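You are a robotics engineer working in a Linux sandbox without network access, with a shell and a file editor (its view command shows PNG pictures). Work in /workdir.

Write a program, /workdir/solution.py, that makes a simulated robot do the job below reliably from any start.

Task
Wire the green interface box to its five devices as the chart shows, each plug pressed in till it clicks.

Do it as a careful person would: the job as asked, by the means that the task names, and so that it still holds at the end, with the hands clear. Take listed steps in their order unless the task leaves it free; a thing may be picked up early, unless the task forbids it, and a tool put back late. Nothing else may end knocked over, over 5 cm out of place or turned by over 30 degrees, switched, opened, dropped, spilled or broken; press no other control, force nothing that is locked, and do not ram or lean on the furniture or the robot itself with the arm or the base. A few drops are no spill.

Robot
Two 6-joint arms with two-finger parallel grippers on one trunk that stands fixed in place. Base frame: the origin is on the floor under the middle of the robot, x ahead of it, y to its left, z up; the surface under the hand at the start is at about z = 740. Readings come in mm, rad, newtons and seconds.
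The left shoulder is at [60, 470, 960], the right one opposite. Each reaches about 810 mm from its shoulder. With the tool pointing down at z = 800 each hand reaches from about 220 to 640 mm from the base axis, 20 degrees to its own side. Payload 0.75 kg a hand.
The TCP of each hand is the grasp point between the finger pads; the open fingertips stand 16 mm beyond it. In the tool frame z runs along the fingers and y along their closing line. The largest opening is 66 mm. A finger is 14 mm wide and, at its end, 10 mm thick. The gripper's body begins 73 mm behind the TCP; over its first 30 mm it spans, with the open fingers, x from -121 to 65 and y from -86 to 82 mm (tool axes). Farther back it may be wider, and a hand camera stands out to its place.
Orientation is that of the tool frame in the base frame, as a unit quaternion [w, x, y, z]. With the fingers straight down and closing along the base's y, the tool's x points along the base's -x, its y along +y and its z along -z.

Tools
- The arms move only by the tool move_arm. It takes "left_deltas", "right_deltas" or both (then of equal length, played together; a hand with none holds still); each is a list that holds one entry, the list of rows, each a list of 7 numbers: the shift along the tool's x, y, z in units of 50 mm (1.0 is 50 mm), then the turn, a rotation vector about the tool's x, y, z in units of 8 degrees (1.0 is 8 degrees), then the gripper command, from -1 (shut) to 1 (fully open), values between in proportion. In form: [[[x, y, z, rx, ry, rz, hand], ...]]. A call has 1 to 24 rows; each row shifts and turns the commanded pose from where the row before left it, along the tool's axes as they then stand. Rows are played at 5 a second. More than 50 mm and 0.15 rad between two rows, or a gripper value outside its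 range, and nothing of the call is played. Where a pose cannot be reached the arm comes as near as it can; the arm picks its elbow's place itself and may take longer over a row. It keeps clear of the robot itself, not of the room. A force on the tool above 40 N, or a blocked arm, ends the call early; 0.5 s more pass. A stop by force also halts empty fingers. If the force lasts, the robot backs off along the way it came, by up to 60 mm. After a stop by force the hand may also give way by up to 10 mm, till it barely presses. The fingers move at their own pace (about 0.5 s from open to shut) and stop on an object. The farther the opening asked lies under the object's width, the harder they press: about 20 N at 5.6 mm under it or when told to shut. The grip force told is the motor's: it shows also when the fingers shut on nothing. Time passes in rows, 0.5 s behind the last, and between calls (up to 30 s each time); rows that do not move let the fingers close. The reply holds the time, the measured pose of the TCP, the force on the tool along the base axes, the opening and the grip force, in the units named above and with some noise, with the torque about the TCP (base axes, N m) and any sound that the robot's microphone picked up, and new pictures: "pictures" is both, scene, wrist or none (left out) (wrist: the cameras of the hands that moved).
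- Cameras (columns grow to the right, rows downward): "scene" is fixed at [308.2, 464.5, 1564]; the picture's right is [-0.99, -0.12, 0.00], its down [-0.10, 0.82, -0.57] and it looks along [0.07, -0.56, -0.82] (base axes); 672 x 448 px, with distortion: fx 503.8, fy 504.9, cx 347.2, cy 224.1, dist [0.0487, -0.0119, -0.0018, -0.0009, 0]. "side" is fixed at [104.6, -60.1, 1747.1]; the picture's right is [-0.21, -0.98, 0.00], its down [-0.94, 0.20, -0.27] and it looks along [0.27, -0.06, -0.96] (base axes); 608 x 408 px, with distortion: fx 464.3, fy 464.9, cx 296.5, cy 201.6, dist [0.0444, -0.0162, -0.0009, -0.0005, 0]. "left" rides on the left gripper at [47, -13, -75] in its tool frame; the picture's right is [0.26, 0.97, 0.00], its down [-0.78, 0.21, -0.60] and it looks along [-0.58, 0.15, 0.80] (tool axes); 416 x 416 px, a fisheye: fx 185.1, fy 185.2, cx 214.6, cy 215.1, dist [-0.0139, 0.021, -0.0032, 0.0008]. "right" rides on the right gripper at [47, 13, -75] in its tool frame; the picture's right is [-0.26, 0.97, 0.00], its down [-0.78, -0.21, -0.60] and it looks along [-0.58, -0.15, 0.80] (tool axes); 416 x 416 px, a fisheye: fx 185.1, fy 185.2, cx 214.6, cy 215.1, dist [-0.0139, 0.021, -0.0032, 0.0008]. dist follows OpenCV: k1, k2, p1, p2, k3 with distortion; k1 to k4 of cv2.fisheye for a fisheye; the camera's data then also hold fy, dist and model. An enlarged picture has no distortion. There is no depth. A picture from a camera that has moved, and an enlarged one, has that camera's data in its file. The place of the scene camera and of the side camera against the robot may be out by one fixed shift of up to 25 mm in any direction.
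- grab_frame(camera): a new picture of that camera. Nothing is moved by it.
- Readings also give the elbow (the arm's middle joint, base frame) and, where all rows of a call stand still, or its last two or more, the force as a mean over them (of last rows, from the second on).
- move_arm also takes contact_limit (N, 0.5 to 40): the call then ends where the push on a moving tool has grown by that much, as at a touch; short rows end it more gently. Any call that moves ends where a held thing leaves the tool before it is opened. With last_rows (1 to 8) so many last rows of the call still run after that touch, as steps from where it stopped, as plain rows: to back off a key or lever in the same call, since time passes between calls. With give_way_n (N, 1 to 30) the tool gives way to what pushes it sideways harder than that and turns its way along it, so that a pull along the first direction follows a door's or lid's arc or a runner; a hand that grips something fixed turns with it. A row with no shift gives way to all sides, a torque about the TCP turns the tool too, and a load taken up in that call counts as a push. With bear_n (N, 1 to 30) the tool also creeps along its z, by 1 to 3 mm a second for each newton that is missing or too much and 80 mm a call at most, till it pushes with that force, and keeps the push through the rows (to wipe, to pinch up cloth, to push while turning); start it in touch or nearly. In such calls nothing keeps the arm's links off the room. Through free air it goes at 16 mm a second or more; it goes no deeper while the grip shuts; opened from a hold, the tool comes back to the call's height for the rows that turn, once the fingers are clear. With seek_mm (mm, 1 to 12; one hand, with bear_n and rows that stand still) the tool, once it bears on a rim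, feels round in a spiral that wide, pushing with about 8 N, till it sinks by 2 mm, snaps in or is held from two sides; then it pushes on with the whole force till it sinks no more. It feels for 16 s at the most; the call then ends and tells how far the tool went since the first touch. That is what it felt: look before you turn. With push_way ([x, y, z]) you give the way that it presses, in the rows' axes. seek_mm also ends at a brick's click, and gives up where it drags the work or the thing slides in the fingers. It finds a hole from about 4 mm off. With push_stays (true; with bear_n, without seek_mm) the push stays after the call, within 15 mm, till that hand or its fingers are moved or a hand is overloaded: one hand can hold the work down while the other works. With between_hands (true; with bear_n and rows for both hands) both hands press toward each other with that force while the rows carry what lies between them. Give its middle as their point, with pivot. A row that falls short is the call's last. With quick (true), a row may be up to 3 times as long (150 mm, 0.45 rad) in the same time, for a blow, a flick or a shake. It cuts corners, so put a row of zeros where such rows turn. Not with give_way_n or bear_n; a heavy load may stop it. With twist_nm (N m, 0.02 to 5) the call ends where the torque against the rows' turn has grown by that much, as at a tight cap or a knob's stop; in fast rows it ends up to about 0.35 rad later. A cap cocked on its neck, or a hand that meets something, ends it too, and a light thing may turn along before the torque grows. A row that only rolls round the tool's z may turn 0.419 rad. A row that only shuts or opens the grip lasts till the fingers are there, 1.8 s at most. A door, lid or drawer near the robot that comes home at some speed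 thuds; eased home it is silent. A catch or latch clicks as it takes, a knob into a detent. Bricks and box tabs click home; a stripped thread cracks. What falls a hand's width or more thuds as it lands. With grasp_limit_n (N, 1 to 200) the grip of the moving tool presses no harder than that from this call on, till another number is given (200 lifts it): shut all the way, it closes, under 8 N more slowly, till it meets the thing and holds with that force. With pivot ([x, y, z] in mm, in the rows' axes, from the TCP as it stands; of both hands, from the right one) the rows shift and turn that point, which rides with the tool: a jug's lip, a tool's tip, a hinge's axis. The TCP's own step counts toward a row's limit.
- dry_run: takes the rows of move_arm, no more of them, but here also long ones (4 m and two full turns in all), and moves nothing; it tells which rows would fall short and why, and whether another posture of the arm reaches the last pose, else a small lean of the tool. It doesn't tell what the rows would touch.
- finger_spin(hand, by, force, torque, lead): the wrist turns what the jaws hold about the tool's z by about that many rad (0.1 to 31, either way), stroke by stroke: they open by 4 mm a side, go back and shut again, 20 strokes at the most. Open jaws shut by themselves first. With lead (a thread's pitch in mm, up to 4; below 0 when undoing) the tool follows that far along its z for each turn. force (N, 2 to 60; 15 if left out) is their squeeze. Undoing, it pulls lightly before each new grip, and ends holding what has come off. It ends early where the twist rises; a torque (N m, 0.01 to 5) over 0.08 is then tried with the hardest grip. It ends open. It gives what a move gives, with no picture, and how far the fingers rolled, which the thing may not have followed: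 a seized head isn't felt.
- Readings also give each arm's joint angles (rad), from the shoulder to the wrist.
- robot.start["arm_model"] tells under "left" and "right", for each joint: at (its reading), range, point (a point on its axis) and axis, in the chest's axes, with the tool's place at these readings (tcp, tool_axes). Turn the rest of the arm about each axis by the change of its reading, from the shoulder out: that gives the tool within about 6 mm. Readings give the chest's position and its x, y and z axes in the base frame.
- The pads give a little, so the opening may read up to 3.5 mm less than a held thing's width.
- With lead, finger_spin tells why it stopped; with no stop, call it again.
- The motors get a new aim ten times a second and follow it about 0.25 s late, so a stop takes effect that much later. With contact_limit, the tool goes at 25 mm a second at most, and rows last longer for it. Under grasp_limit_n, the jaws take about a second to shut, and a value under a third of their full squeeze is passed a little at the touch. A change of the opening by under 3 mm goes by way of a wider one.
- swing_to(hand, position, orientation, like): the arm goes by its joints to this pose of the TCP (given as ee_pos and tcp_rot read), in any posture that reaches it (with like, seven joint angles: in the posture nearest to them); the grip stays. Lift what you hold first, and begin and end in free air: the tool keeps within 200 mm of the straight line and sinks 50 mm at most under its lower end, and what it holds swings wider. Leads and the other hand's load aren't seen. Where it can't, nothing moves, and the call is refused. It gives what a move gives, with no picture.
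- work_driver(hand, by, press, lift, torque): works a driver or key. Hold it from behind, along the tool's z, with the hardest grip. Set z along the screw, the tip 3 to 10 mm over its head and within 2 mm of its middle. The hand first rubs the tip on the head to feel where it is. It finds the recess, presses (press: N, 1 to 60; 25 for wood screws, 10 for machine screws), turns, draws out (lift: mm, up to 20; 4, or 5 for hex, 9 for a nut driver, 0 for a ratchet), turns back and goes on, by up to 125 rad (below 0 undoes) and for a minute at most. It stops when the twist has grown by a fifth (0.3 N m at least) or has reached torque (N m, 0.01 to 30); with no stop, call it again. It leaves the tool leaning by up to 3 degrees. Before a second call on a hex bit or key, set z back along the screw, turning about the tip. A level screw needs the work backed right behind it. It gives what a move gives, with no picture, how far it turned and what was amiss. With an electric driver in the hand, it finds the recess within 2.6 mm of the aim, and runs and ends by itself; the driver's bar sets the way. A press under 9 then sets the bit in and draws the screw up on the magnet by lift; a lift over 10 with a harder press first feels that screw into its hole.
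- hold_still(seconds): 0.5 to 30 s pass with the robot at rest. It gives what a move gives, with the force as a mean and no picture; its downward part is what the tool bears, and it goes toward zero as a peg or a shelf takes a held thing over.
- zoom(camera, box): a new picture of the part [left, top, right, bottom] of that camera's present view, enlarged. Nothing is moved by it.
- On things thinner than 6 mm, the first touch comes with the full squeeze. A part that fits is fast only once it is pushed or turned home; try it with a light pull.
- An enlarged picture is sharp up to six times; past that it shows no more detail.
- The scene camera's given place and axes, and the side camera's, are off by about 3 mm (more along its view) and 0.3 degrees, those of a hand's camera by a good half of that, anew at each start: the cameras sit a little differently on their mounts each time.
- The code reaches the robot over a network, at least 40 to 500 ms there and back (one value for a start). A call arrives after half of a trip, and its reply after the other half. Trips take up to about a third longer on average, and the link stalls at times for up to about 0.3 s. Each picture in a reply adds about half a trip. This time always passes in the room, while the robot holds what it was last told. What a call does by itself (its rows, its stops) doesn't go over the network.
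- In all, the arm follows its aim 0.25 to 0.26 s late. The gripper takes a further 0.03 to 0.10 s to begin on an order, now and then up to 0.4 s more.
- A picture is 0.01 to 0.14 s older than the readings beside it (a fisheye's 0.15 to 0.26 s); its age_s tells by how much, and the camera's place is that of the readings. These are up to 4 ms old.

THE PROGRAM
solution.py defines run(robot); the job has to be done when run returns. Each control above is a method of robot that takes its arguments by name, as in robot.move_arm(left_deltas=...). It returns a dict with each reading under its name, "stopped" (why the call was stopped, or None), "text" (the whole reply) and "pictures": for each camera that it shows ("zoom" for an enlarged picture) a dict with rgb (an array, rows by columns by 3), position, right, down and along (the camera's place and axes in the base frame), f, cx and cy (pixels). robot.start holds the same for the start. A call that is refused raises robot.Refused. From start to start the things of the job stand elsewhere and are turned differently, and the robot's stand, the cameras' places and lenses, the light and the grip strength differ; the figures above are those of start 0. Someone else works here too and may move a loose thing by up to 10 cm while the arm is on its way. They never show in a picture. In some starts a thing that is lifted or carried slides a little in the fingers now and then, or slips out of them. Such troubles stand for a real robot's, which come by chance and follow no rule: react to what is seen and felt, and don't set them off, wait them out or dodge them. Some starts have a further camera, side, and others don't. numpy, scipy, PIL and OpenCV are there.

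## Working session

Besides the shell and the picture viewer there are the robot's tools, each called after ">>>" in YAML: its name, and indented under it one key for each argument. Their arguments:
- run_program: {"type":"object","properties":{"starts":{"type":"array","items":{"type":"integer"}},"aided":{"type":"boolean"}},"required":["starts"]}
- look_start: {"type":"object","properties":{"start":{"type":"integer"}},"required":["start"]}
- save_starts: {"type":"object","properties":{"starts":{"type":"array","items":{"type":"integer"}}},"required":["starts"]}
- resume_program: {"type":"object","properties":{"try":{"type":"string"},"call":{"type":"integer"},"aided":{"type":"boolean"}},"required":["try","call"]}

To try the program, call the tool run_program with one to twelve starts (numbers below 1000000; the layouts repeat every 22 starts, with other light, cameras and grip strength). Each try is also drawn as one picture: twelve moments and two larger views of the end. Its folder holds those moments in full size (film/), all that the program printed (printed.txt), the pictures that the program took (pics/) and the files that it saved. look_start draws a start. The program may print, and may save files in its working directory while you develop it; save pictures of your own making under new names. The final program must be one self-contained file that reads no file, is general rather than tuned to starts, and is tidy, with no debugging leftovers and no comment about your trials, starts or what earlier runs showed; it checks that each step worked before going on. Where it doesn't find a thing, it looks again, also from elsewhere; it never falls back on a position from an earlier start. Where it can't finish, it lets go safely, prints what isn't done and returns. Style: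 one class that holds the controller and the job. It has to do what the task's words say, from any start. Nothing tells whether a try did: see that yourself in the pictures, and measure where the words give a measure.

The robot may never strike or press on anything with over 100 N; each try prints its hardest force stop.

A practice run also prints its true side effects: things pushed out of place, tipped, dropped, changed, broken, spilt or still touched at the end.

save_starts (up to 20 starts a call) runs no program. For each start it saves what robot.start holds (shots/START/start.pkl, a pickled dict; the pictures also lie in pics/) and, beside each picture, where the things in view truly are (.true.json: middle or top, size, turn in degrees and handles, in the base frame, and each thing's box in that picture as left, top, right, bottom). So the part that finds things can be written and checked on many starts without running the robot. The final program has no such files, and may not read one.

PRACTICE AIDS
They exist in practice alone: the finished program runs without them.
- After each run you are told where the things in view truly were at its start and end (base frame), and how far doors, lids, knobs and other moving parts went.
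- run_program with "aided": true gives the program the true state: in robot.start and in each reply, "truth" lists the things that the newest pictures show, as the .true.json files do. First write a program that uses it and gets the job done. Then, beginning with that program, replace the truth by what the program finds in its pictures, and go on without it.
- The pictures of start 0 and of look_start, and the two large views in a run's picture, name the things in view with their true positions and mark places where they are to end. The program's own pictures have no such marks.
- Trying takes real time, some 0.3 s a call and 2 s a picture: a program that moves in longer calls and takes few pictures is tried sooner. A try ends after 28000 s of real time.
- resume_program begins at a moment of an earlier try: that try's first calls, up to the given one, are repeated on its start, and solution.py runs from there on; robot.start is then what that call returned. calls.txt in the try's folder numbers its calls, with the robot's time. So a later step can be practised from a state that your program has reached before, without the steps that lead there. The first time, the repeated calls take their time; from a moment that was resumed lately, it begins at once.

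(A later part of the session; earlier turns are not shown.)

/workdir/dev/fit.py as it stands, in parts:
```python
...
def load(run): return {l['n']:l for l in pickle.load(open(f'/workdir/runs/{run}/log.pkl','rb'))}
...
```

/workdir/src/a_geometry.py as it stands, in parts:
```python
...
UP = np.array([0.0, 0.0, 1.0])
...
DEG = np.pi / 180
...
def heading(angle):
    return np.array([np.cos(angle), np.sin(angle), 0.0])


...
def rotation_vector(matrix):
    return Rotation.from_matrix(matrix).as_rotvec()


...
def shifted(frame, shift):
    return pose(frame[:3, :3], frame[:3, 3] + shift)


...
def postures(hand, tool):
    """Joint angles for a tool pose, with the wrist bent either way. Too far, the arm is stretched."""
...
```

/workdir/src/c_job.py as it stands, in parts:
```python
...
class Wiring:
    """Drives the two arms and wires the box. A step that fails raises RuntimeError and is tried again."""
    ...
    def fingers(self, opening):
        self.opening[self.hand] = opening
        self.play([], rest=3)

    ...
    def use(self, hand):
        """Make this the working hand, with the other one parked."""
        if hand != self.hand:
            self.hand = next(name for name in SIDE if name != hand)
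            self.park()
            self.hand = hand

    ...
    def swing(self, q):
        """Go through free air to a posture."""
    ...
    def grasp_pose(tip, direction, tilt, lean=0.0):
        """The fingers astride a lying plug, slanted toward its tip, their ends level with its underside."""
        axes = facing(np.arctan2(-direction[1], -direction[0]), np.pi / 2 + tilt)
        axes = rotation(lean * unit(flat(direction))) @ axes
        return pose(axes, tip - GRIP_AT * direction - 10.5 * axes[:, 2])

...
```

View /workdir/out/a.png

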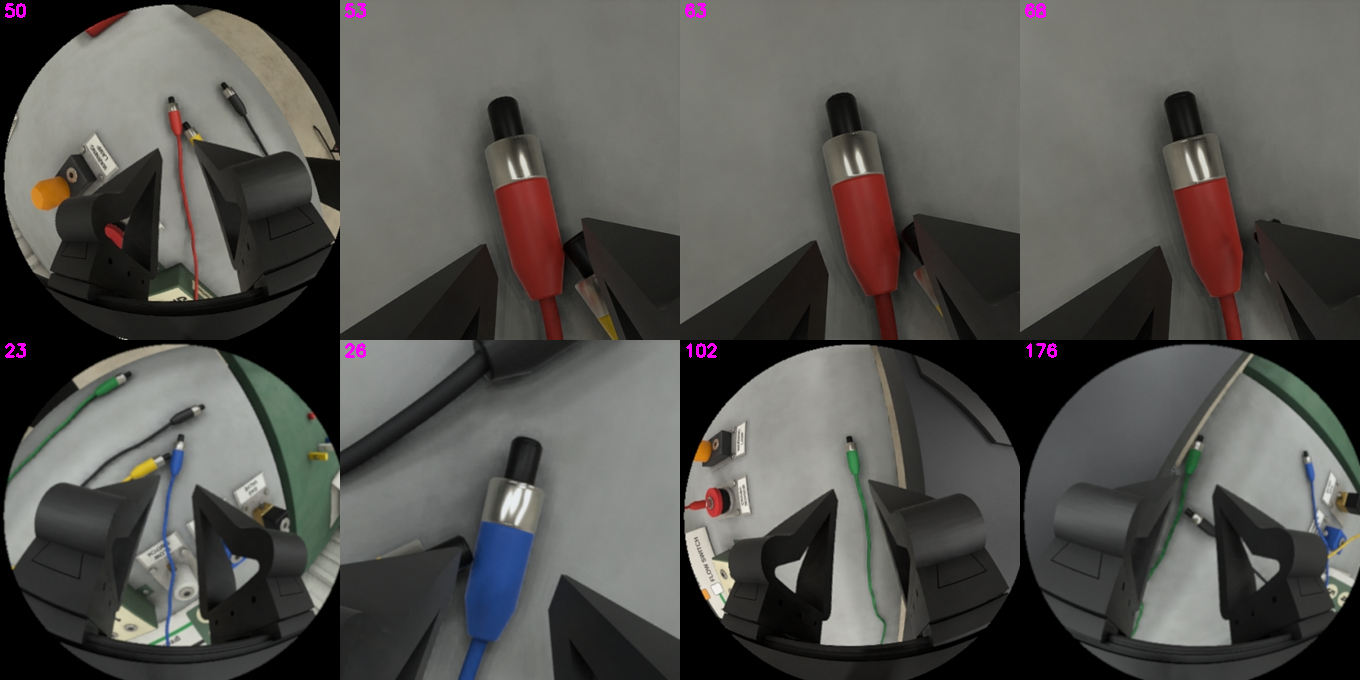

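```bash
cd /workdir; awk '($1>=316 && $1<=324)||($1>=544 && $1<=553)||($1>=730&&$1<=736)' runs/017_start9/dev.txt | grep -v "miss\|fit_\|find_" | sed 's/ \+/ /g' | cut -c1-330; python3 - <<'E'
import pickle
d=pickle.load(open('/workdir/shots/9/start.pkl','rb')); print([k for k in d]); print(d['arm_model'].keys()); print(d['text'][:1500])
E
```

```text
318 move r p [ 239.5 -338.2 805.6] F [1, 2, 4] w 23.4 
320 move r p [ 240.8 -348.8 785.5] F [0, 1, 4] w 23.4 
322 move r p [ 240.6 -348.7 785.1] F [0, 1, 3] w 23.4 
322 SETBACK something bars the way to the green plug
323 move r p [ 241.3 -339.1 806.8] F [1, -2, -6] w 23.4 
324 move r p [ 242.2 -337.5 808.4] F [-2, -2, -3] w 27.1 
544 move l p [211.3 83.8 848.2] F [-4, 10, 2] w 24.7 
547 move l p [207.4 93.8 823. ] F [4, -12, 7] w 24.2 
549 move l p [207.4 93.7 823.1] F [5, -9, 7] w 24.1 
551 move l p [207.5 93.8 823.2] F [4, -8, 8] w 24.1 
551 SETBACK something bars the way to the green plug
552 move l p [223.1 41.6 921.8] F [-4, 14, -1] w 24.1 
553 move l p [223.1 41.2 922. ] F [3, -6, 2] w 27.4 
730 swin l p [322.2 431.3 963.1] F [5, 1, 2] w 26.6 stops so far: 1
732 swin l p [317.4 440. 987.7] F [0, -2, -4] w 26.6 stops so far: 1
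733 swin r p [ 320.2 -284.8 959.2] F [-5, -5, -2] w 27.5 stops so far: 1
734 PICK left green [187.6 163.4] 105 cost 0.6 tilt 27 lean -8 [ 1.3 0.7 1.3 -0.1 1.6 0.1]
735 swin r p [ 323.2 -439.6 993. ] F [7, 3, 1] w 27.5 stops so far: 1
736 SETBACK swing_to was refused: it found no way there; nothing moved
['stopped', 'text', 'clock', 'left_ee_pos', 'left_tcp_rot', 'left_contact_force', 'left_moment', 'left_gripper_width', 'left_finger_force', 'left_joint angles', 'left_elbow', 'right_ee_pos', 'right_tcp_rot', 'right_contact_force', 'right_moment', 'right_gripper_width', 'right_finger_force', 'right_joint angles', 'right_elbow', 'chest position', 'chest axes', 'pictures', 'arm_model']
dict_keys(['left', 'right'])
clock: 0.0
left_ee_pos: [288.4, 7.7, 1050.8]
left_tcp_rot: [-0.006, 0.004, 1.0, 0.01]
left_contact_force: [-0.7, 0.7, -1.4]
left_moment: [-0.06, -0.08, 0.03]
left_gripper_width: 66.0
left_finger_force: 0.0
left_joint angles: [1.11, 0.688, 0.0, 0.557, 0.002, 1.922, 1.105]
left_elbow: [165.6, 255.9, 1153.1]
right_ee_pos: [423.7, -348.5, 1043.3]
right_tcp_rot: [-0.01, -0.001, 1.0, -0.003]
right_contact_force: [-0.3, 0.4, 0.5]
right_moment: [-0.01, 0.05, -0.01]
right_gripper_width: 66.0
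right_finger_force: 0.0
right_joint angles: [0.323, 0.094, 0.0, 1.51, 0.0, 1.559, 0.321]
right_elbow: [141.1, -442.2, 1251.6]
chest position: [0.0, 0.1, 960.0]
chest axes: [[1.0, 0.0, 0.0], [0.0, 1.0, 0.0], [0.0, 0.0, 1.0]]
```

View /workdir/runs/017_start9/film.png

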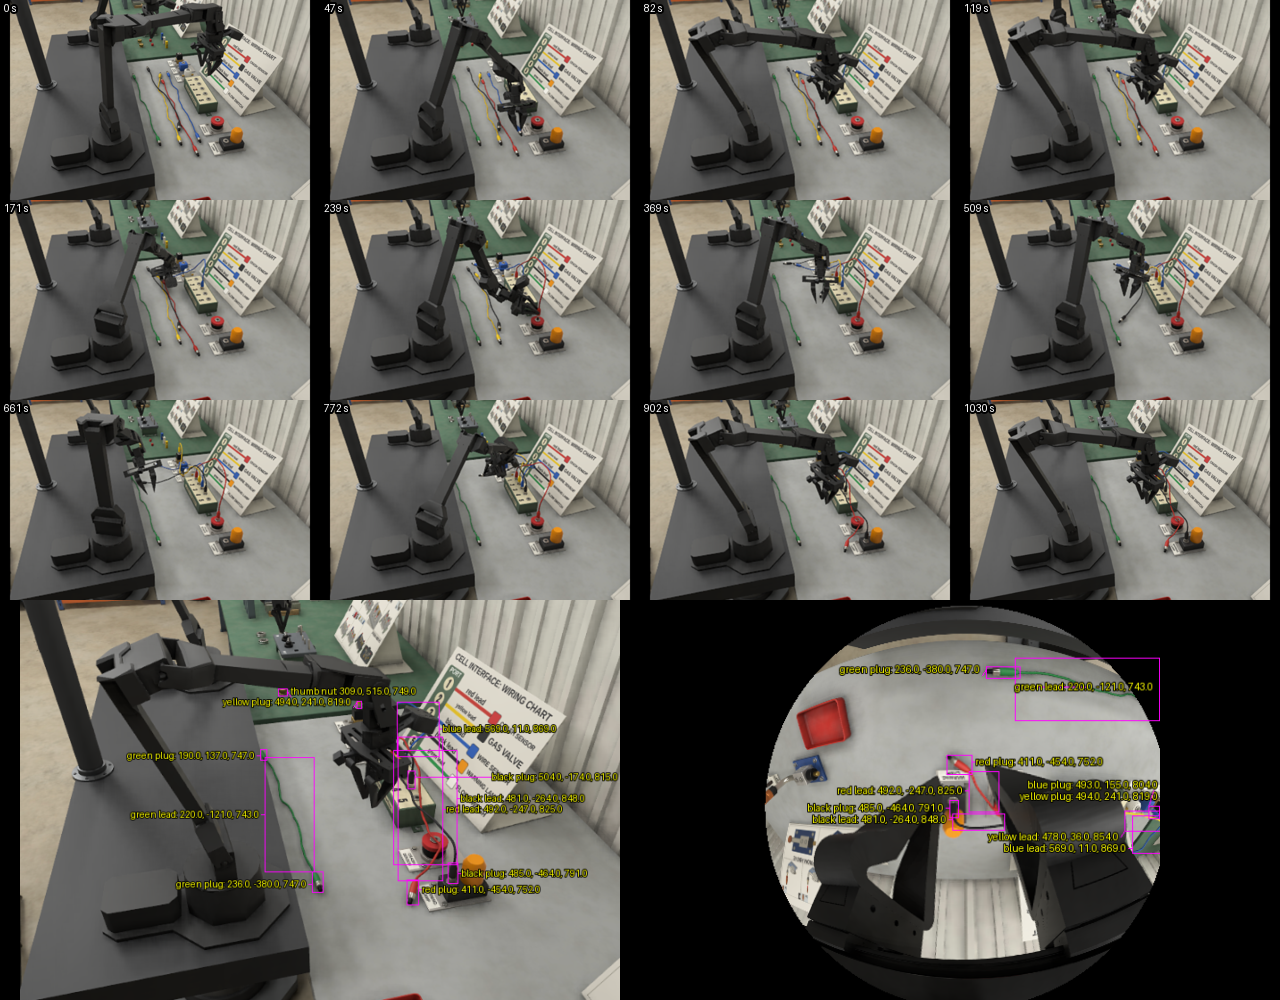

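```bash
cd /workdir; cat src/a_geometry.py src/b_vision.py src/c_job.py > solution.py; cat >> solution.py <<'E'

def run(robot):
    import re
    w=Wiring(robot); out=open('dry.txt','w')
    def rows(start,goals):
        R=[]
        for g in goals:
            st=inv(start)@g; R.append([*(st[:3,3]/50).tolist(),*(rotation_vector(st[:3,:3])/(8*DEG)).tolist(),-0.27]); start=g
        return R
    w.use('right'); w.fingers(24)
    for y in (-380,-100):
      for a in (-90,-135,180,-45,90,0):
        d=heading(a*DEG); w.swing(postures('right',shifted(w.grasp_pose(np.array([380,y,747.4]),d,0.2),150*UP))[0])
        for tilt,lean in ((27,0),(27,10),(27,-10),(27,20),(27,-20),(27,30),(27,-30),(0,0)):
            goals=[w.grasp_pose(np.array([x,y,747.4])+33*d,d,tilt*DEG,lean*DEG) for x in np.arange(350,158,-8)]
            r=robot.dry_run(right_deltas=[rows(w.aim['right'],goals)])
            print(y,a,tilt,lean,repr(r['text']),file=out,flush=True)
E
```

```text
(no output)
```

>>> run_program:
  starts: [9]

```text
start 9: the program ran to its end; ended at 58 s after 110 calls; force stops 0; side effects: none; picture: runs/018_start9/film.png
truly, at the start (base frame, mm): yellow lead middle [321.0, -137.0, 743.0]; yellow plug middle [350.0, 118.0, 747.0], turned 156.0 degrees; yellow plug middle [319.0, -397.0, 747.0], turned 173.0 degrees; blue lead middle [397.0, -140.0, 743.0]; blue plug middle [397.0, 120.0, 747.0], turned 2.0 degrees; blue plug middle [397.0, -400.0, 747.0], turned 2.0 degrees; green lead middle [222.0, -121.0, 743.0]; green plug middle [208.0, 138.0, 747.0], turned -177.0 degrees; green plug middle [236.0, -380.0, 747.0], turned 5.0 degrees; red lead middle [355.0, -206.0, 744.0]; red plug middle [350.0, 54.0, 748.0], turned -176.0 degrees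; red plug middle [365.0, -466.0, 748.0], turned 2.0 degrees; black lead middle [327.0, -59.0, 746.0]; black plug middle [298.0, 199.0, 748.0], turned -177.0 degrees; black plug middle [339.0, -315.0, 748.0], turned -14.0 degrees; wiring chart middle [696.0, -88.0, 873.0], turned -83.0 degrees
truly, at the end (base frame, mm): yellow lead middle [321.0, -137.0, 743.0]; yellow plug middle [350.0, 118.0, 747.0], turned 156.0 degrees; yellow plug middle [319.0, -397.0, 747.0], turned 173.0 degrees; blue lead middle [397.0, -140.0, 743.0]; blue plug middle [397.0, 120.0, 747.0], turned 2.0 degrees; blue plug middle [397.0, -400.0, 747.0], turned 2.0 degrees; green lead middle [222.0, -121.0, 743.0]; green plug middle [208.0, 138.0, 747.0], turned -177.0 degrees; green plug middle [236.0, -380.0, 747.0], turned 5.0 degrees; red lead middle [355.0, -206.0, 744.0]; red plug middle [350.0, 54.0, 748.0], turned -176.0 degrees; red plug middle [365.0, -466.0, 748.0], turned 2.0 degrees; black lead middle [327.0, -59.0, 746.0]; black plug middle [298.0, 199.0, 748.0], turned -177.0 degrees; black plug middle [339.0, -315.0, 748.0], turned -14.0 degrees; thumb nut middle [309.0, 515.0, 749.0], turned -90.0 degrees
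```

```bash
cd /workdir; ls; wc -l src/*; cat build.sh; head -30 runs/018_start9/dry.txt | cut -c1-400
```

```text
__pycache__
build.sh
dev
out
pics
runs
shots
solution.py
src
src_v1
start0
  152 src/a_geometry.py
  378 src/b_vision.py
  629 src/c_job.py
   66 src/z_dev.py
 1225 total
#!/bin/bash
# build.sh final | dev [run call]
cd /workdir; cat src/a_geometry.py src/b_vision.py src/c_job.py > solution.py
if [ "$1" = dev ]; then
  if [ -n "$2" ]; then echo "RESUME = ('$2', $3)" >> solution.py; else echo "RESUME = None" >> solution.py; fi
  cat src/z_dev.py >> solution.py
fi
python3 -m py_compile solution.py
-380 -90 27 0 "right hand would fall short: row 13, 14, 15, 16, 17, 18, 19, 20, 21, 22, 23, 24 (row 13: the arm would meet the robot's body; short by 7.0 mm and 0.0 rad; no clear posture reaches the last pose from here)"
-380 -90 27 10 "right hand would fall short: row 11, 12, 13, 14, 15, 16, 17, 18, 19, 20, 21, 22, 23, 24 (row 11: the arm would meet the robot's body; short by 6.0 mm and 0.0 rad; no clear posture reaches the last pose from here)"
-380 -90 27 -10 "right hand would fall short: row 15, 16, 17, 18, 19, 20, 21, 22, 23, 24 (row 15: the arm would meet the robot's body; short by 5.0 mm and 0.0 rad; no clear posture reaches the last pose from here)"
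-380 -90 27 20 "right hand would fall short: row 9, 10, 11, 12, 13, 14, 15, 16, 17, 18, 19, 20, 21, 22, 23, 24 (row 9: the arm would meet the robot's body; short by 4.0 mm and 0.0 rad; no clear posture reaches the last pose from here)"
-380 -90 27 -20 "right hand would fall short: row 17, 18, 19, 20, 21, 22, 23, 24 (row 17: the arm would meet the robot's body; short by 5.0 mm and 0.0 rad; no clear posture reaches the last pose from here)"
-380 -90 27 30 "right hand would fall short: row 7, 8, 9, 10, 11, 12, 13, 14, 15, 16, 17, 18, 19, 20, 21, 22, 23, 24 (row 7: the arm would meet the robot's body; short by 7.0 mm and 0.0 rad; no clear posture reaches the last pose from here)"
-380 -90 27 -30 "right hand would fall short: row 20, 21, 22, 23, 24 (row 20: the arm would meet the robot's body; short by 7.0 mm and 0.0 rad; no clear posture reaches the last pose from here)"
-380 -90 0 0 "right hand would fall short: row 14, 15, 16, 17, 18, 19, 20, 21, 22, 23, 24 (row 14: the arm would meet the robot's body; short by 10.0 mm and 0.0 rad; no clear posture reaches the last pose from here)"
-380 -135 27 0 "right hand would fall short: row 18, 19, 20, 21, 22, 23, 24 (row 18: the arm would meet the robot's body; short by 7.0 mm and 0.0 rad; no clear posture reaches the last pose from here)"
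-380 -135 27 10 "right hand would fall short: row 17, 18, 19, 20, 21, 22, 23, 24 (row 17: the arm would meet the robot's body; short by 9.0 mm and 0.0 rad; no clear posture reaches the last pose from here)"
-380 -135 27 -10 "right hand would fall short: row 21, 22, 23, 24 (row 21: the arm would meet the robot's body; short by 8.0 mm and 0.0 rad; no clear posture reaches the last pose from here)"
-380 -135 27 20 "right hand would fall short: row 16, 17, 18, 19, 20, 21, 22, 23, 24 (row 16: the arm would meet the robot's body; short by 8.0 mm and 0.0 rad; no clear posture reaches the last pose from here)"
-380 -135 27 -20 "right hand would fall short: row 22, 23, 24 (row 22: the arm would meet the robot's body; short by 11.0 mm and 0.0 rad; no clear posture reaches the last pose from here)"
-380 -135 27 30 "right hand would fall short: row 15, 16, 17, 18, 19, 20, 21, 22, 23, 24 (row 15: the arm would meet the robot's body; short by 6.0 mm and 0.0 rad; no clear posture reaches the last pose from here)"
-380 -135 27 -30 "right hand would fall short: row 22, 23, 24 (row 22: the arm would meet the robot's body; short by 6.0 mm and 0.0 rad; no clear posture reaches the last pose from here)"
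-380 -135 0 0 "right hand would fall short: row 14, 15, 16, 17, 18, 19, 20, 21, 22, 23, 24 (row 14: the arm would meet the robot's body; short by 4.0 mm and 0.0 rad; no clear posture reaches the last pose from here)"
-380 180 27 0 "right hand would fall short: row 24 (row 24: the arm would meet the robot's body; short by 10.0 mm and 0.0 rad; no clear posture reaches the last pose from here; it does with the tool turned by [0.0, 0.524, 0.0] rad about the base axes)"
-380 180 27 10 "right hand would fall short: row 24 (row 24: the arm would meet the robot's body; short by 10.0 mm and 0.0 rad; no clear posture reaches the last pose from here)"
-380 180 27 -10 "right hand would fall short: row 24 (row 24: the arm would meet the robot's body; short by 10.0 mm and 0.0 rad; no clear posture reaches the last pose from here)"
-380 180 27 20 "right hand would fall short: row 22, 23, 24 (row 22: the arm would meet the robot's body; short by 7.0 mm and 0.0 rad; no clear posture reaches the last pose from here)"
-380 180 27 -20 "right hand would fall short: row 24 (row 24: the arm would meet the robot's body; short by 10.0 mm and 0.0 rad; no clear posture reaches the last pose from here)"
-380 180 27 30 "right hand would fall short: row 22, 23, 24 (row 22: the arm would meet the robot's body; short by 10.0 mm and 0.0 rad; no clear posture reaches the last pose from here)"
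-380 180 27 -30 "right hand would fall short: row 23, 24 (row 23: the arm would meet the robot's body; short by 8.0 mm and 0.0 rad; no clear posture reaches the last pose from here)"
-380 180 0 0 "right hand would fall short: row 16, 17, 18, 19, 20, 21, 22, 23, 24 (row 16: the arm would meet the robot's body; short by 9.0 mm and 0.0 rad; no clear posture reaches the last pose from here)"
-380 -45 27 0 "right hand would fall short: row 8, 9, 10, 11, 12, 13, 14, 15, 16, 17, 18, 19, 20, 21, 22, 23, 24 (row 8: the arm would meet the robot's body; short by 10.0 mm and 0.0 rad; no clear posture reaches the last pose from here)"
-380 -45 27 10 "right hand would fall short: row 7, 8, 9, 10, 11, 12, 13, 14, 15, 16, 17, 18, 19, 20, 21, 22, 23, 24 (row 7: the arm would meet the robot's body; short by 10.0 mm and 0.0 rad; no clear posture reaches the last pose from here)"
-380 -45 27 -10 "right hand would fall short: row 9, 10, 11, 12, 13, 14, 15, 16, 17, 18, 19, 20, 21, 22, 23, 24 (row 9: the arm would meet the robot's body; short by 10.0 mm and 0.0 rad; no clear posture reaches the last pose from here)"
-380 -45 27 20 "right hand would fall short: row 6, 7, 8, 9, 10, 11, 12, 13, 14, 15, 16, 17, 18, 19, 20, 21, 22, 23, 24 (row 6: the arm would meet the robot's body; short by 10.0 mm and 0.0 rad; no clear posture reaches the last pose from here)"
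-380 -45 27 -20 "right hand would fall short: row 10, 11, 12, 13, 14, 15, 16, 17, 18, 19, 20, 21, 22, 23, 24 (row 10: the arm would meet the robot's body; short by 10.0 mm and 0.0 rad; no clear posture reaches the last pose from here)"
-380 -45 27 30 "right hand would fall short: row 5, 6, 7, 8, 9, 10, 11, 12, 13, 14, 15, 16, 17, 18, 19, 20, 21, 22, 23, 24 (row 5: the arm would meet the robot's body; short by 9.0 mm and 0.0 rad; no clear posture reaches the last pose from here)"
```

```bash
cd /workdir; cat src/a_geometry.py src/b_vision.py
```

```text
"""Wire the green interface box to its five devices as the chart shows.

Each plug is taken off the bench with the fingers leaning toward its tip, so that the hand's camera
sees the nose. It is turned upright, led into its socket by sight and pressed till it clicks.
Lengths are in mm and angles in rad; a pose is a 4 x 4 matrix in the base frame.
"""
import cv2
import numpy as np
from numpy.linalg import inv, norm
from scipy.optimize import least_squares
from scipy.spatial.transform import Rotation

BENCH = 740.0
UP = np.array([0.0, 0.0, 1.0])
SIDE = {'left': 1, 'right': -1}
DEG = np.pi / 180

# The arms. Joint vectors leave out the readings' third entry, which never moves.
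JOINT_LOW = np.array([-3.054, -1.815, 0.035, -3.054, -1.833, -3.054])
JOINT_HIGH = np.array([3.054, 1.222, 3.107, 3.054, 2.199, 3.054])
STIFFNESS = np.array([140, 230, 200, 45, 130, 20]) * 1e3    # N mm / rad
DEAD_BAND = np.array([10, 26, 15, 8, 4, 12]) * 1e-3         # command lost to friction at a reversal
ZERO_ERROR = np.array([0.8, 0.6, 0.6, 3, 2.5, 3.5]) * DEG   # how far a joint's reading may be out
LEVER = np.array([600, 600, 450, 150, 220, 40])             # rough travel of a held plug per rad
HAND_OUTLINE = np.array(                                    # finger roots, rail, camera and housing, tool frame
    [(x, y, z) for x in (-16, 0, 16) for y, z in ((30, -25), (-30, -25), (40, -45), (-40, -45))]
    + [(x, y, -73) for x in (-22, 0, 22) for y in np.linspace(-86, 86, 13)]
    + [(x, y, z) for x, z in ((45, -73), (65, -73), (-60, -80), (-80, -80), (-100, -84), (-121, -88)) for y in (-22, 0, 22)])

# A plug: distances from the tip and radii. A socket: a metal ring round a dark hole.
NOSE_END, COLLAR_END, BODY_END, TAIL_END = 11.2, 22.2, 42.5, 53.0
NOSE_RADIUS, COLLAR_RADIUS, BODY_RADIUS, TAIL_RADIUS = 4.15, 7.5, 7.35, 4.2
GRIP_AT = 33.0
USUAL_HOLD = np.array([29.5, 0, 26.0]), np.array([np.cos(27 * DEG), 0, np.sin(27 * DEG)])   # tip and axis, tool frame
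RING_RADIUS, HOLE_RADIUS, RING_HEIGHT = 10.9, 4.6, 2.8
PORT_PITCH = 44.0
PORTS = [f'port {number}' for number in range(1, 6)]
SOCKET_HEIGHT = {'gas valve': 65, 'wire sensor': 50, 'flow switch': 55, 'crash sensor': 51,
                 'warning lamp': 37, **dict.fromkeys(PORTS, 59)}

HUE = {'red': (0, 16), 'orange': (33, 12), 'yellow': (50, 15), 'green': (135, 32), 'blue': (218, 32)}
TINT = {'red': (1, -.5, -.5), 'yellow': (.5, .5, -1), 'blue': (-.8, -.2, 1), 'green': (-.7, 1, -.3),
        'black': (-.33, -.33, -.33)}


# ---------------------------------------------------------------- geometry

def unit(v):
    return np.asarray(v, float) / max(norm(v), 1e-9)


def flat(v):
    return np.array([v[0], v[1], 0.0])


def across(v, axis):
    """The part of a vector that is square to an axis."""
    return v - axis * (v @ axis)


def heading(angle):
    return np.array([np.cos(angle), np.sin(angle), 0.0])


def angle_between(a, b):
    return np.arctan2(norm(np.cross(a, b)), np.dot(a, b))


def ramp(value, zero, one):
    return np.clip((value - zero) / (one - zero), 0, 1)


def rotation(vector):
    return Rotation.from_rotvec(vector).as_matrix()


def rotation_vector(matrix):
    return Rotation.from_matrix(matrix).as_rotvec()


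def align(a, b):
    """The smallest rotation that turns direction a into direction b."""
    return rotation(unit(np.cross(a, b)) * angle_between(a, b))


def about_y(angle):
    c, s = np.cos(angle), np.sin(angle)
    return np.array([[c, 0, s], [0, 1, 0], [-s, 0, c]])


def about_z(angle):
    c, s = np.cos(angle), np.sin(angle)
    return np.array([[c, -s, 0], [s, c, 0], [0, 0, 1]])


def pose(turn, position):
    out = np.eye(4)
    out[:3, :3], out[:3, 3] = turn, position
    return out


def shifted(frame, shift):
    return pose(frame[:3, :3], frame[:3, 3] + shift)


def place(frame, points):
    return points @ frame[:3, :3].T + frame[:3, 3]


def facing(yaw, dip):
    """Tool axes with the fingers pointing `dip` below the level heading `yaw`, the camera beneath."""
    return about_z(yaw) @ about_y(np.pi / 2 + dip)


def forward(hand, q):
    sign = -SIDE[hand]
    swivel = about_z(sign * q[0])
    forearm = swivel @ about_y(q[1] + q[2])
    wrist = [60, 470 * SIDE[hand], 960] + swivel @ about_y(q[1]) @ [60, 0, 300] + 300 * forearm[:, 2]
    tool = forearm @ about_z(sign * q[3]) @ about_y(q[4]) @ about_z(sign * q[5])
    return pose(tool, wrist + 199.7 * tool[:, 2])


def postures(hand, tool):
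    """Joint angles for a tool pose, with the wrist bent either way. Too far, the arm is stretched."""
    sign = -SIDE[hand]
    wrist = tool[:3, 3] - 199.7 * tool[:3, 2] - [60, 470 * SIDE[hand], 960]
    upper, crank = np.hypot(60, 300), np.arctan2(60, 300)
    bend = np.arccos(np.clip((wrist @ wrist - upper ** 2 - 300 ** 2) / (600 * upper), -1, 1))
    swivel = np.arctan2(wrist[1], wrist[0])
    lean = np.arctan2(norm(wrist[:2]), wrist[2]) - np.arctan2(300 * np.sin(bend), upper + 300 * np.cos(bend))
    m = (about_z(swivel) @ about_y(lean + bend)).T @ tool[:3, :3]
    return [np.array([sign * swivel, lean - crank, bend + crank, sign * np.arctan2(way * m[1, 2], way * m[0, 2]),
                      way * np.arccos(np.clip(m[2, 2], -1, 1)), sign * np.arctan2(way * m[2, 1], -way * m[2, 0])])
            for way in (1, -1)]


def posture_near(hand, tool, q):
    return min(postures(hand, tool), key=lambda other: abs(other - q).sum())


def yaw_of(tool):
    """The heading of a tool that stands as `facing` gives it."""
    return np.arctan2(-tool[0, 1], tool[1, 1])


def jacobian(hand, q):
    """Travel of the TCP per rad of each joint, 3 x 6."""
    here = forward(hand, q)[:3, 3]
    return np.array([(forward(hand, q + step)[:3, 3] - here) / 1e-4 for step in np.eye(6) * 1e-4]).T


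# ---------------------------------------------------------------- finding things in a picture

def project(picture, points):
    rays = points - picture['position']
    x, y, z = rays @ picture['right'], rays @ picture['down'], rays @ picture['along']
    k = picture.get('dist')
    if picture.get('model') == 'fisheye':
        radius = np.hypot(x, y) + 1e-9
        angle = np.arctan2(radius, z)
        scale = angle * np.polyval([*k[::-1], 1], angle ** 2) / radius
    elif k is not None:
        scale = np.polyval([k[1], k[0], 1], (x * x + y * y) / z ** 2) / z
    else:
        scale = 1 / z
    return np.stack([picture['cx'] + picture['f'] * x * scale,
                     picture['cy'] + picture.get('fy', picture['f']) * y * scale], -1)


def camera_pose(picture):
    axes = np.array([picture['right'], picture['down'], picture['along']]).T
    return pose(Rotation.from_matrix(axes).as_matrix(), picture['position'])


def taken_from(picture, camera):
    """The same picture with its camera at another pose."""
    return dict(picture, right=camera[:3, 0], down=camera[:3, 1], along=camera[:3, 2], position=camera[:3, 3])


def sample(image, pixels):
    maps = pixels.astype(np.float32).reshape(-1, pixels.shape[-2], 2)
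    values = cv2.remap(image, maps[..., 0], maps[..., 1], cv2.INTER_LINEAR, borderMode=cv2.BORDER_REPLICATE)
    return values.reshape(pixels.shape[:-1] + image.shape[2:])


def inside(picture, pixels):
    rows, columns = picture['rgb'].shape[:2]
    return ((pixels > 1) & (pixels < [columns - 2, rows - 2])).all(-1)


def onto_level(eye, point, height):
    """Where the line of sight through a point meets a level plane."""
    return eye + (point - eye) * (height - eye[2]) / (point[2] - eye[2])


def top_view(picture, centre, half, step):
    """A level patch as if seen from above: its points, their colours and which are in view."""
    xs, ys = (centre[i] + np.arange(-half[i], half[i], step) for i in (0, 1))
    points = np.stack(np.broadcast_arrays(xs[:, None], ys[None], centre[2]), -1)
    pixels, rays = project(picture, points), points - picture['position']
    seen = (rays @ picture['along'] > 0.47 * norm(rays, axis=2)) & inside(picture, pixels)
    return points, sample(picture['rgb'].astype(np.float32), pixels), seen


def grey_of(pixels):
    """The colour of the pale, dull background, against which all other colours are judged."""
    level = pixels.mean(1)
    pale = pixels[(level >= 0.6 * np.percentile(level, 90)) & (pixels.min(1) >= 0.6 * pixels.max(1))]
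    return np.median(pale if len(pale) else pixels, 0)


def colour_maps(image, grey):
    """For each colour name, how well each pixel bears it out (0 to 1)."""
    relative = ((image + 4) / (grey + 4)).astype(np.float32)
    hue, saturation, value = np.moveaxis(cv2.cvtColor(relative, cv2.COLOR_RGB2HSV), 2, 0)
    vivid = ramp(saturation, 0.2, 0.45) * ramp(value, 0.15, 0.3)
    maps = {name: vivid * ramp(abs((hue - middle + 180) % 360 - 180), 1.3 * width, 0.8 * width)
            for name, (middle, width) in HUE.items()}
    maps['black'] = ramp(value, 0.72, 0.45) * np.maximum(ramp(saturation, 0.5, 0.3), ramp(value, 0.3, 0.15))
    maps['dark'] = ramp(value, 0.85, 0.5) * np.maximum(ramp(saturation, 0.6, 0.4), ramp(value, 0.35, 0.2))
    maps['white'] = ramp(value, 0.7, 0.95) * ramp(saturation, 0.4, 0.25)
    return maps


def peaks(score, apart, least):
    """Indices of the local maxima of a map, best first."""
    top = (score >= cv2.dilate(score, np.ones((2 * apart + 1,) * 2))) & (score > least)
    return sorted(zip(*np.nonzero(top)), key=lambda index: -score[index])


def round_about(image, radius, count=8):
    """Copies of an image, each holding the values at one spot on a circle round every pixel."""
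    turns = np.arange(count) * 2 * np.pi / count
    return np.array([np.roll(image, (round(radius * np.cos(t)), round(radius * np.sin(t))), (0, 1)) for t in turns])


def ring_map(image, seen):
    """How much each pixel of a top view (1 mm a pixel) looks like the hole of a free socket."""
    grey = cv2.GaussianBlur(image.mean(2), (0, 0), 1.0)
    ring = np.sort(round_about(grey, 7.7, 12), 0)
    even = ramp(ring[1] / (ring[-2] + 1), 0.35, 0.7)
    hole = np.maximum(grey, round_about(grey, 2).mean(0))
    return np.maximum(ring[1] - hole, 0) / (ring[1] + 30) * even * round_about(seen, 10).all(0)


def find_sockets(picture, centre, half):
    """The free sockets in a picture, told apart by what surrounds them: name -> (score, place)."""
    points, image, seen = top_view(picture, centre, half, 1.0)
    if seen.sum() < 1000:
        return {}
    score, maps = ring_map(image, seen), colour_maps(image, grey_of(image[seen]))
    rings = peaks(score, 10, 0.2)[:25]
    rim = {name: np.sort(round_about(maps[name], 14, 12), 0)[3:].mean(0) for name in ('red', 'blue', 'black', 'white')}
    pale = [ring for ring in rings if rim['white'][ring] > 0.5]
    found = dict(zip(PORTS, port_row(pale, score)))

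    def area(values, ring, ahead, aside):
        row, column = ring
        return values[max(row + ahead[0], 0):row + ahead[1], max(column - aside, 0):column + aside].sum()

    brass = np.maximum(maps['orange'], maps['yellow'])
    for ring in rings:
        dome = area(maps['orange'], ring, (10, 100), 70) > 500
        looks = {'crash sensor': rim['red'][ring], 'wire sensor': rim['blue'][ring],
                 'warning lamp' if dome else 'gas valve': rim['black'][ring]}
        name = max(looks, key=looks.get)
        if looks[name] > 0.4 and (name != 'gas valve' or area(brass, ring, (-60, 25), 35) > 15):
            found.setdefault(name, ring)
    for ring in pale:
        apart = abs(np.array(list(found.values())).reshape(-1, 2) - ring)
        in_row = ((apart[:, 0] < 22) & (apart[:, 1] < 140)).any() and (apart.max(1) > 60).all()
        if in_row and score[ring] > 0.28 and area(brass, ring, (-60, 0), 35) > 15:
            found.setdefault('flow switch', ring)
    return {name: (score[ring], onto_level(picture['position'], points[ring], BENCH + SOCKET_HEIGHT[name]))
            for name, ring in found.items()}


def find_socket_again(picture, name, row, plugged):
    """Likely places of one socket, judged also by the pattern it forms with its neighbours.

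    row: the expected places of those sockets; plugged: the colours of the plugs that sit in some.
    """
    reach, middle = 30, row[name]
    _, image, seen = top_view(picture, middle, (130, 250), 1.0)
    if seen.sum() < 1000:
        return []
    rings, maps = ring_map(image, seen), colour_maps(image, grey_of(image[seen]))
    seen = round_about(seen, 10).all(0)

    def around(values, point):
        spot = (onto_level(picture['position'], point, middle[2]) - middle)[:2] + [130, 250]
        return cv2.getRectSubPix(values.astype(np.float32), (2 * reach + 1,) * 2, (float(spot[1]), float(spot[0])))

    shifts = np.stack(np.meshgrid(*[np.arange(-reach, reach + 1)] * 2, indexing='ij'), -1)
    own = around(rings, middle)
    total = np.minimum(own, 0.4) * 2.5 - (norm(shifts, axis=2) / 30) ** 2
    for other, point in row.items():
        if other in plugged:
            point, evidence = point + 20 * UP, cv2.blur(maps[plugged[other]], (9, 9))
        else:
            evidence = np.minimum(rings, 0.4) * 2.5
        if other != name:
            total += around((cv2.dilate(evidence, np.ones((13, 13))) - 0.4) * seen, point)
    spots = sorted(peaks(own, 4, 0.08), key=lambda spot: -total[spot] - own[spot])
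    return [middle + flat(shifts[spot]) for spot in spots if total[spot] > total[spots[0]] - 0.8][:3]


def port_row(rings, score):
    """The five evenly spaced rings that stand out best, from left to right as the robot sees them."""
    best, best_score = [], 0
    for first in rings:
        for last in rings:
            span = np.subtract(last, first)
            if abs(norm(span) / (4 * PORT_PITCH) - 1) < 0.2 and span[1] < -abs(span[0]):
                slots = first + np.outer(np.arange(5) / 4, span)
                gaps = norm(slots[:, None] - np.array(rings), axis=2)
                row = [rings[i] for i in gaps.argmin(1)]
                weakest = min(score[ring] for ring in row)
                if gaps.min(1).max() < 6 and weakest > best_score:
                    best, best_score = row, weakest
    return best


def find_plugs(picture, colours, centre, half, step=1.5):
    """Plugs lying at about the height of `centre`: colour -> [(score, tip, direction)], best first."""
    points, image, seen = top_view(picture, centre, half, step)
    found = {colour: [] for colour in colours}
    if seen.sum() < 500:
        return found
    maps = colour_maps(image, grey_of(image[seen]))
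    maps['yellow'] = np.maximum(maps['yellow'], 0.7 * maps['orange'])
    pad = int(45 / step)
    turns = np.arange(0, 360, 7.5) * DEG
    cos, sin = np.cos(turns) / step, np.sin(turns) / step

    def padded(values):
        return np.pad(cv2.GaussianBlur((values * seen).astype(np.float32), (0, 0), 1.2 / step), pad)

    def at(values, spots):
        return np.mean([values[pad + rows[:, None] + np.rint(s * cos - t * sin).astype(int),
                               pad + columns[:, None] + np.rint(s * sin + t * cos).astype(int)] for s, t in spots], 0)

    dark = padded(maps['dark'])
    for colour in colours:
        body, other = padded(maps[colour]), padded(1 - maps[colour])
        rows, columns = np.nonzero(cv2.blur(maps[colour] * seen, (int(12 / step),) * 2) > 0.6)
        if not len(rows):
            continue
        collar = [(16, -3), (16, 0), (16, 3)]
        score = (at(body, [(s, t) for s in (-9, -3, 3, 8) for t in (-4.5, 0, 4.5)])
                 * np.minimum(*(at(other, [(s, t) for s in (-12, -4, 4, 11)]) for t in (12, -12)))
                 * at(other, collar) * (1 - 0.5 * at(dark, collar))
                 * (0.25 + 0.75 * at(dark, [(25, 0), (27, 0), (29, 0)]))
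                 * (1 - 0.6 * at(dark, [(39, 0), (28, 10), (28, -10)]))
                 * (0.5 + 0.5 * at(body, [(-15, 0), (-24, 0)])))
        best = score.max(1)
        while best.max() > 0.15 and len(found[colour]) < 4:
            i = best.argmax()
            direction = heading(turns[score[i].argmax()])
            found[colour].append((float(best[i]), points[rows[i], columns[i]] + 32.5 * direction, direction))
            best[np.hypot(rows - rows[i], columns - columns[i]) * step < 25] = 0
    return found


# ---------------------------------------------------------------- measuring things by their edges
# An outline is (points, tangents, tints): a tint is the colour change expected across the edge,
# toward its left, or zeros where any change will do.

def seen_from(axis, toward):
    """Two directions across an axis, the first one facing the viewer."""
    front = unit(across(toward, axis))
    return front, np.cross(axis, front)


def arc(centre, front, side, radius, turns, tint):
    turns = np.asarray(turns)[:, None]
    return (centre + radius * (front * np.cos(turns) + side * np.sin(turns)),
            side * np.cos(turns) - front * np.sin(turns), np.tile(tint, (len(turns), 1)))


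def plug_outline(tip, axis, eye, colour):
    tint, dark, anything = np.array(TINT[colour]), np.array(TINT['black']), np.zeros(3)
    front, side = seen_from(axis, eye - tip)
    parts = []
    for start, end, r0, r1, count, key in ((1.5, NOSE_END - 1.5, NOSE_RADIUS, NOSE_RADIUS, 10, dark),
                                           (NOSE_END + 1, COLLAR_END - 1, COLLAR_RADIUS, COLLAR_RADIUS, 6, anything),
                                           (COLLAR_END + 2, BODY_END - 1, BODY_RADIUS, BODY_RADIUS, 8, tint),
                                           (BODY_END, TAIL_END, BODY_RADIUS, TAIL_RADIUS, 6, tint)):
        share = (np.arange(count)[:, None] + 0.5) / count
        near = np.clip((r0 + (r1 - r0) * ((tip - eye) @ axis - start) / (end - start)) / ((eye - tip) @ front), -.9, .9)
        for way in (1, -1):
            out = front * near + way * side * np.sqrt(1 - near ** 2)
            line = out * (r1 - r0) - axis * (end - start)
            parts.append((tip - start * axis + r0 * out + share * line,
                          np.tile(way * unit(line), (count, 1)), np.tile(key, (count, 1))))
    for at, radius, turns, key in ((0, NOSE_RADIUS - 0.7, np.linspace(-1.1, 1.1, 6), dark),
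                                   (NOSE_END, COLLAR_RADIUS - 0.3, np.linspace(-.45, .45, 6), -dark),
                                   (NOSE_END, COLLAR_RADIUS - 0.3, [-1.15, -.95, -.75, .75, .95, 1.15], anything),
                                   (COLLAR_END, COLLAR_RADIUS, np.linspace(-1.2, 1.2, 14), tint),
                                   (TAIL_END, TAIL_RADIUS, np.linspace(-1.1, 1.1, 4), anything)):
        parts.append(arc(tip - at * axis, front, side, radius, turns, key))
    return [np.vstack(column) for column in zip(*parts)]


def ring_outline(centre, normal, eye):
    front, side = seen_from(normal, eye - centre)
    turns, anything = np.arange(40) * np.pi / 20, np.zeros(3)
    parts = [arc(centre, front, side, RING_RADIUS, turns, anything),
             arc(centre, front, side, HOLE_RADIUS, turns[::2], anything),
             arc(centre - RING_HEIGHT * normal, front, side, RING_RADIUS, np.linspace(-1.3, 1.3, 14), anything)]
    return [np.vstack(column) for column in zip(*parts)]


def behind_plug(points, eye, tip, axis):
    """Which points a plug hides from the eye."""
    along = np.arange(0, TAIL_END, 1.5)
    balls = tip - np.outer(along, axis) - eye
    rays = (points - eye) / norm(points - eye, axis=1, keepdims=True)
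    depth = rays @ balls.T
    gap = np.sqrt(np.maximum((balls ** 2).sum(1) - depth ** 2, 0))
    radius = np.where(along < NOSE_END + 3, NOSE_RADIUS, COLLAR_RADIUS) + 0.7
    return ((gap < radius) & (along > 1) & (depth < norm(points - eye, axis=1)[:, None] + 3)).any(1)


def edge_strength(picture, pixels, normals, tints, blur):
    cache = picture.setdefault('gradients', {})
    if blur not in cache:
        tone = cv2.GaussianBlur(np.sqrt(picture['rgb'].astype(np.float32) + 12), (0, 0), blur)
        cache[blur] = [cv2.Sobel(tone, cv2.CV_32F, i, 1 - i, borderType=cv2.BORDER_REPLICATE)
                       * (2.5 * np.hypot(blur, 0.7) / 8) for i in (1, 0)]
    gx, gy = (sample(gradient, pixels) for gradient in cache[blur])
    nx, ny = normals[:, :1].astype(np.float32), normals[:, 1:].astype(np.float32)
    normal, along = gx * nx + gy * ny, gx * ny - gy * nx
    size = np.sqrt((normal ** 2).mean(-1))
    squareness = size ** 2 / (size ** 2 + 2 * (along ** 2).mean(-1) + 1e-6)
    strength = np.where(tints.any(1), (normal * tints.astype(np.float32)).sum(-1), size)
    return np.maximum(strength, 0) * squareness * inside(picture, pixels)


def linearised(picture, outline, x):
    """An outline in the picture: pixels, normals, tangents, tints, and pixels per unit of x."""
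    points, tangents, tints = outline(x)
    pixels = project(picture, points)
    tangents = project(picture, points + 0.2 * tangents) - pixels
    tangents /= norm(tangents, axis=1, keepdims=True) + 1e-9
    slopes = np.stack([(project(picture, outline(x + step)[0]) - pixels) / 0.01 for step in np.eye(len(x)) * 0.01])
    return pixels, np.c_[-tangents[:, 1], tangents[:, 0]], tangents, tints, slopes


def rough_fits(picture, outline, spread, keep=4):
    """A few distinct guesses for the outline's parameters, by a random search from coarse to fine."""
    random = np.random.default_rng(0)
    pixels, normals, _, tints, slopes = linearised(picture, outline, 0 * spread)
    outward = (slopes * normals).sum(2)
    metric = outward @ outward.T / len(pixels)
    guesses = random.normal(size=(3000, len(spread))) * spread
    for blur in (4, 2, 1.2):
        if blur < 4:
            scatter = inv(metric / (1.2 * blur) ** 2 + np.diag((0.6 * spread) ** -2))
            noise = random.multivariate_normal(0 * spread, scatter, 39 * len(guesses))
            guesses = np.vstack([guesses, np.repeat(guesses, 39, 0) + noise])
        strength = edge_strength(picture, pixels + np.tensordot(guesses, slopes, 1), normals, tints, blur)
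        score = (strength / (strength + 0.5)).mean(1) - 0.004 * ((guesses / spread) ** 2).sum(1)
        guesses = guesses[np.argsort(-score)[:40]]
    kept = []
    for guess in guesses:
        if len(kept) < keep and all((guess - other) @ metric @ (guess - other) > 4 for other in kept):
            kept.append(guess)
    return kept


def refined_fit(picture, outline, x, spread):
    """Draw an outline onto the nearest edges. Gives its parameters and the share of it borne out."""
    for reach in (4, 3, 2, 2):
        pixels, normals, tangents, tints, slopes = linearised(picture, outline, x)
        slopes, offsets = (slopes * normals).sum(2).T, np.arange(-reach - 0.5, reach + 0.6, 0.5)
        profile = sum(edge_strength(picture, pixels + normals * offsets[:, None, None] + k * tangents,
                                    normals, tints, 0.9) for k in (-1.5, 0, 1.5)).T / 3
        middle = profile[:, 1:-1]
        merit = ((middle >= profile[:, 2:]) & (middle > profile[:, :-2])) * np.sqrt(middle)
        best = (merit * np.exp(-0.5 * (offsets[1:-1] / (0.8 * reach)) ** 2)).argmax(1) + 1
        before, top, after = (profile[np.arange(len(best)), best + k] for k in (-1, 0, 1))
        hit = merit.max(1) > 0
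        miss = offsets[best] + hit * 0.25 * (before - after) / np.minimum(before - 2 * top + after, -1e-6)
        trust, change = hit * ramp(top, 0.08, 0.55), 0 * x
        for scale in (0.6, 0.4, 0.3, 0.3):
            weight = trust / (1 + ((miss - slopes @ change) / (scale * reach)) ** 2) ** 2 / 0.5
            change = np.linalg.solve(slopes.T @ (slopes * weight[:, None]) + np.diag(spread ** -2),
                                     slopes.T @ (weight * miss) - x / spread ** 2)
        x = x + change
    return x, float(np.mean(trust * np.exp(-0.5 * ((miss - slopes @ change) / 0.8) ** 2)))


def fit_shape(picture, shape, point, axis, spread, pivot=0.0, visible=None):
    """Refine the place and axis of a round shape. Gives both, and the quality of the fit (0 to 1).

    spread: how far off they may be: across the line of sight, along it, and in degrees toward the
    viewer and sideways. The shape is taken to turn about a point `pivot` back along its axis.
    """
    eye, middle = picture['position'], point - pivot * axis
    sight = unit(middle - eye)
    front, side = seen_from(axis, -sight)
    shifts, turns = np.array([side, np.cross(sight, side), sight]), np.array([front, side]) * DEG
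    spread = np.array([spread[0], *spread], float)

    def state(x):
        new_axis = unit(axis + x[3:] @ turns)
        return middle + x[:3] @ shifts + pivot * new_axis, new_axis

    def outline(x):
        return [column[mask] for column in shape(*state(x), eye)]

    points = shape(point, axis, eye)[0]
    mask = inside(picture, project(picture, points)) & (visible(points) if visible else True)
    if mask.sum() < 20:
        return point, axis, 0.0
    fits = [refined_fit(picture, outline, guess, spread) for guess in rough_fits(picture, outline, spread)]
    x, quality = max(fits, key=lambda fit: fit[1] - 0.003 * ((fit[0] / spread) ** 2).sum())
    return *state(x), quality


def fit_plug(picture, colour, tip, axis, spread, visible=None):
    return fit_shape(picture, lambda *view: plug_outline(*view, colour), tip, axis, spread, 26.0, visible)


def fit_ring(picture, centre, normal, spread, visible=None):
    return fit_shape(picture, ring_outline, centre, normal, spread, 0.0, visible)
```

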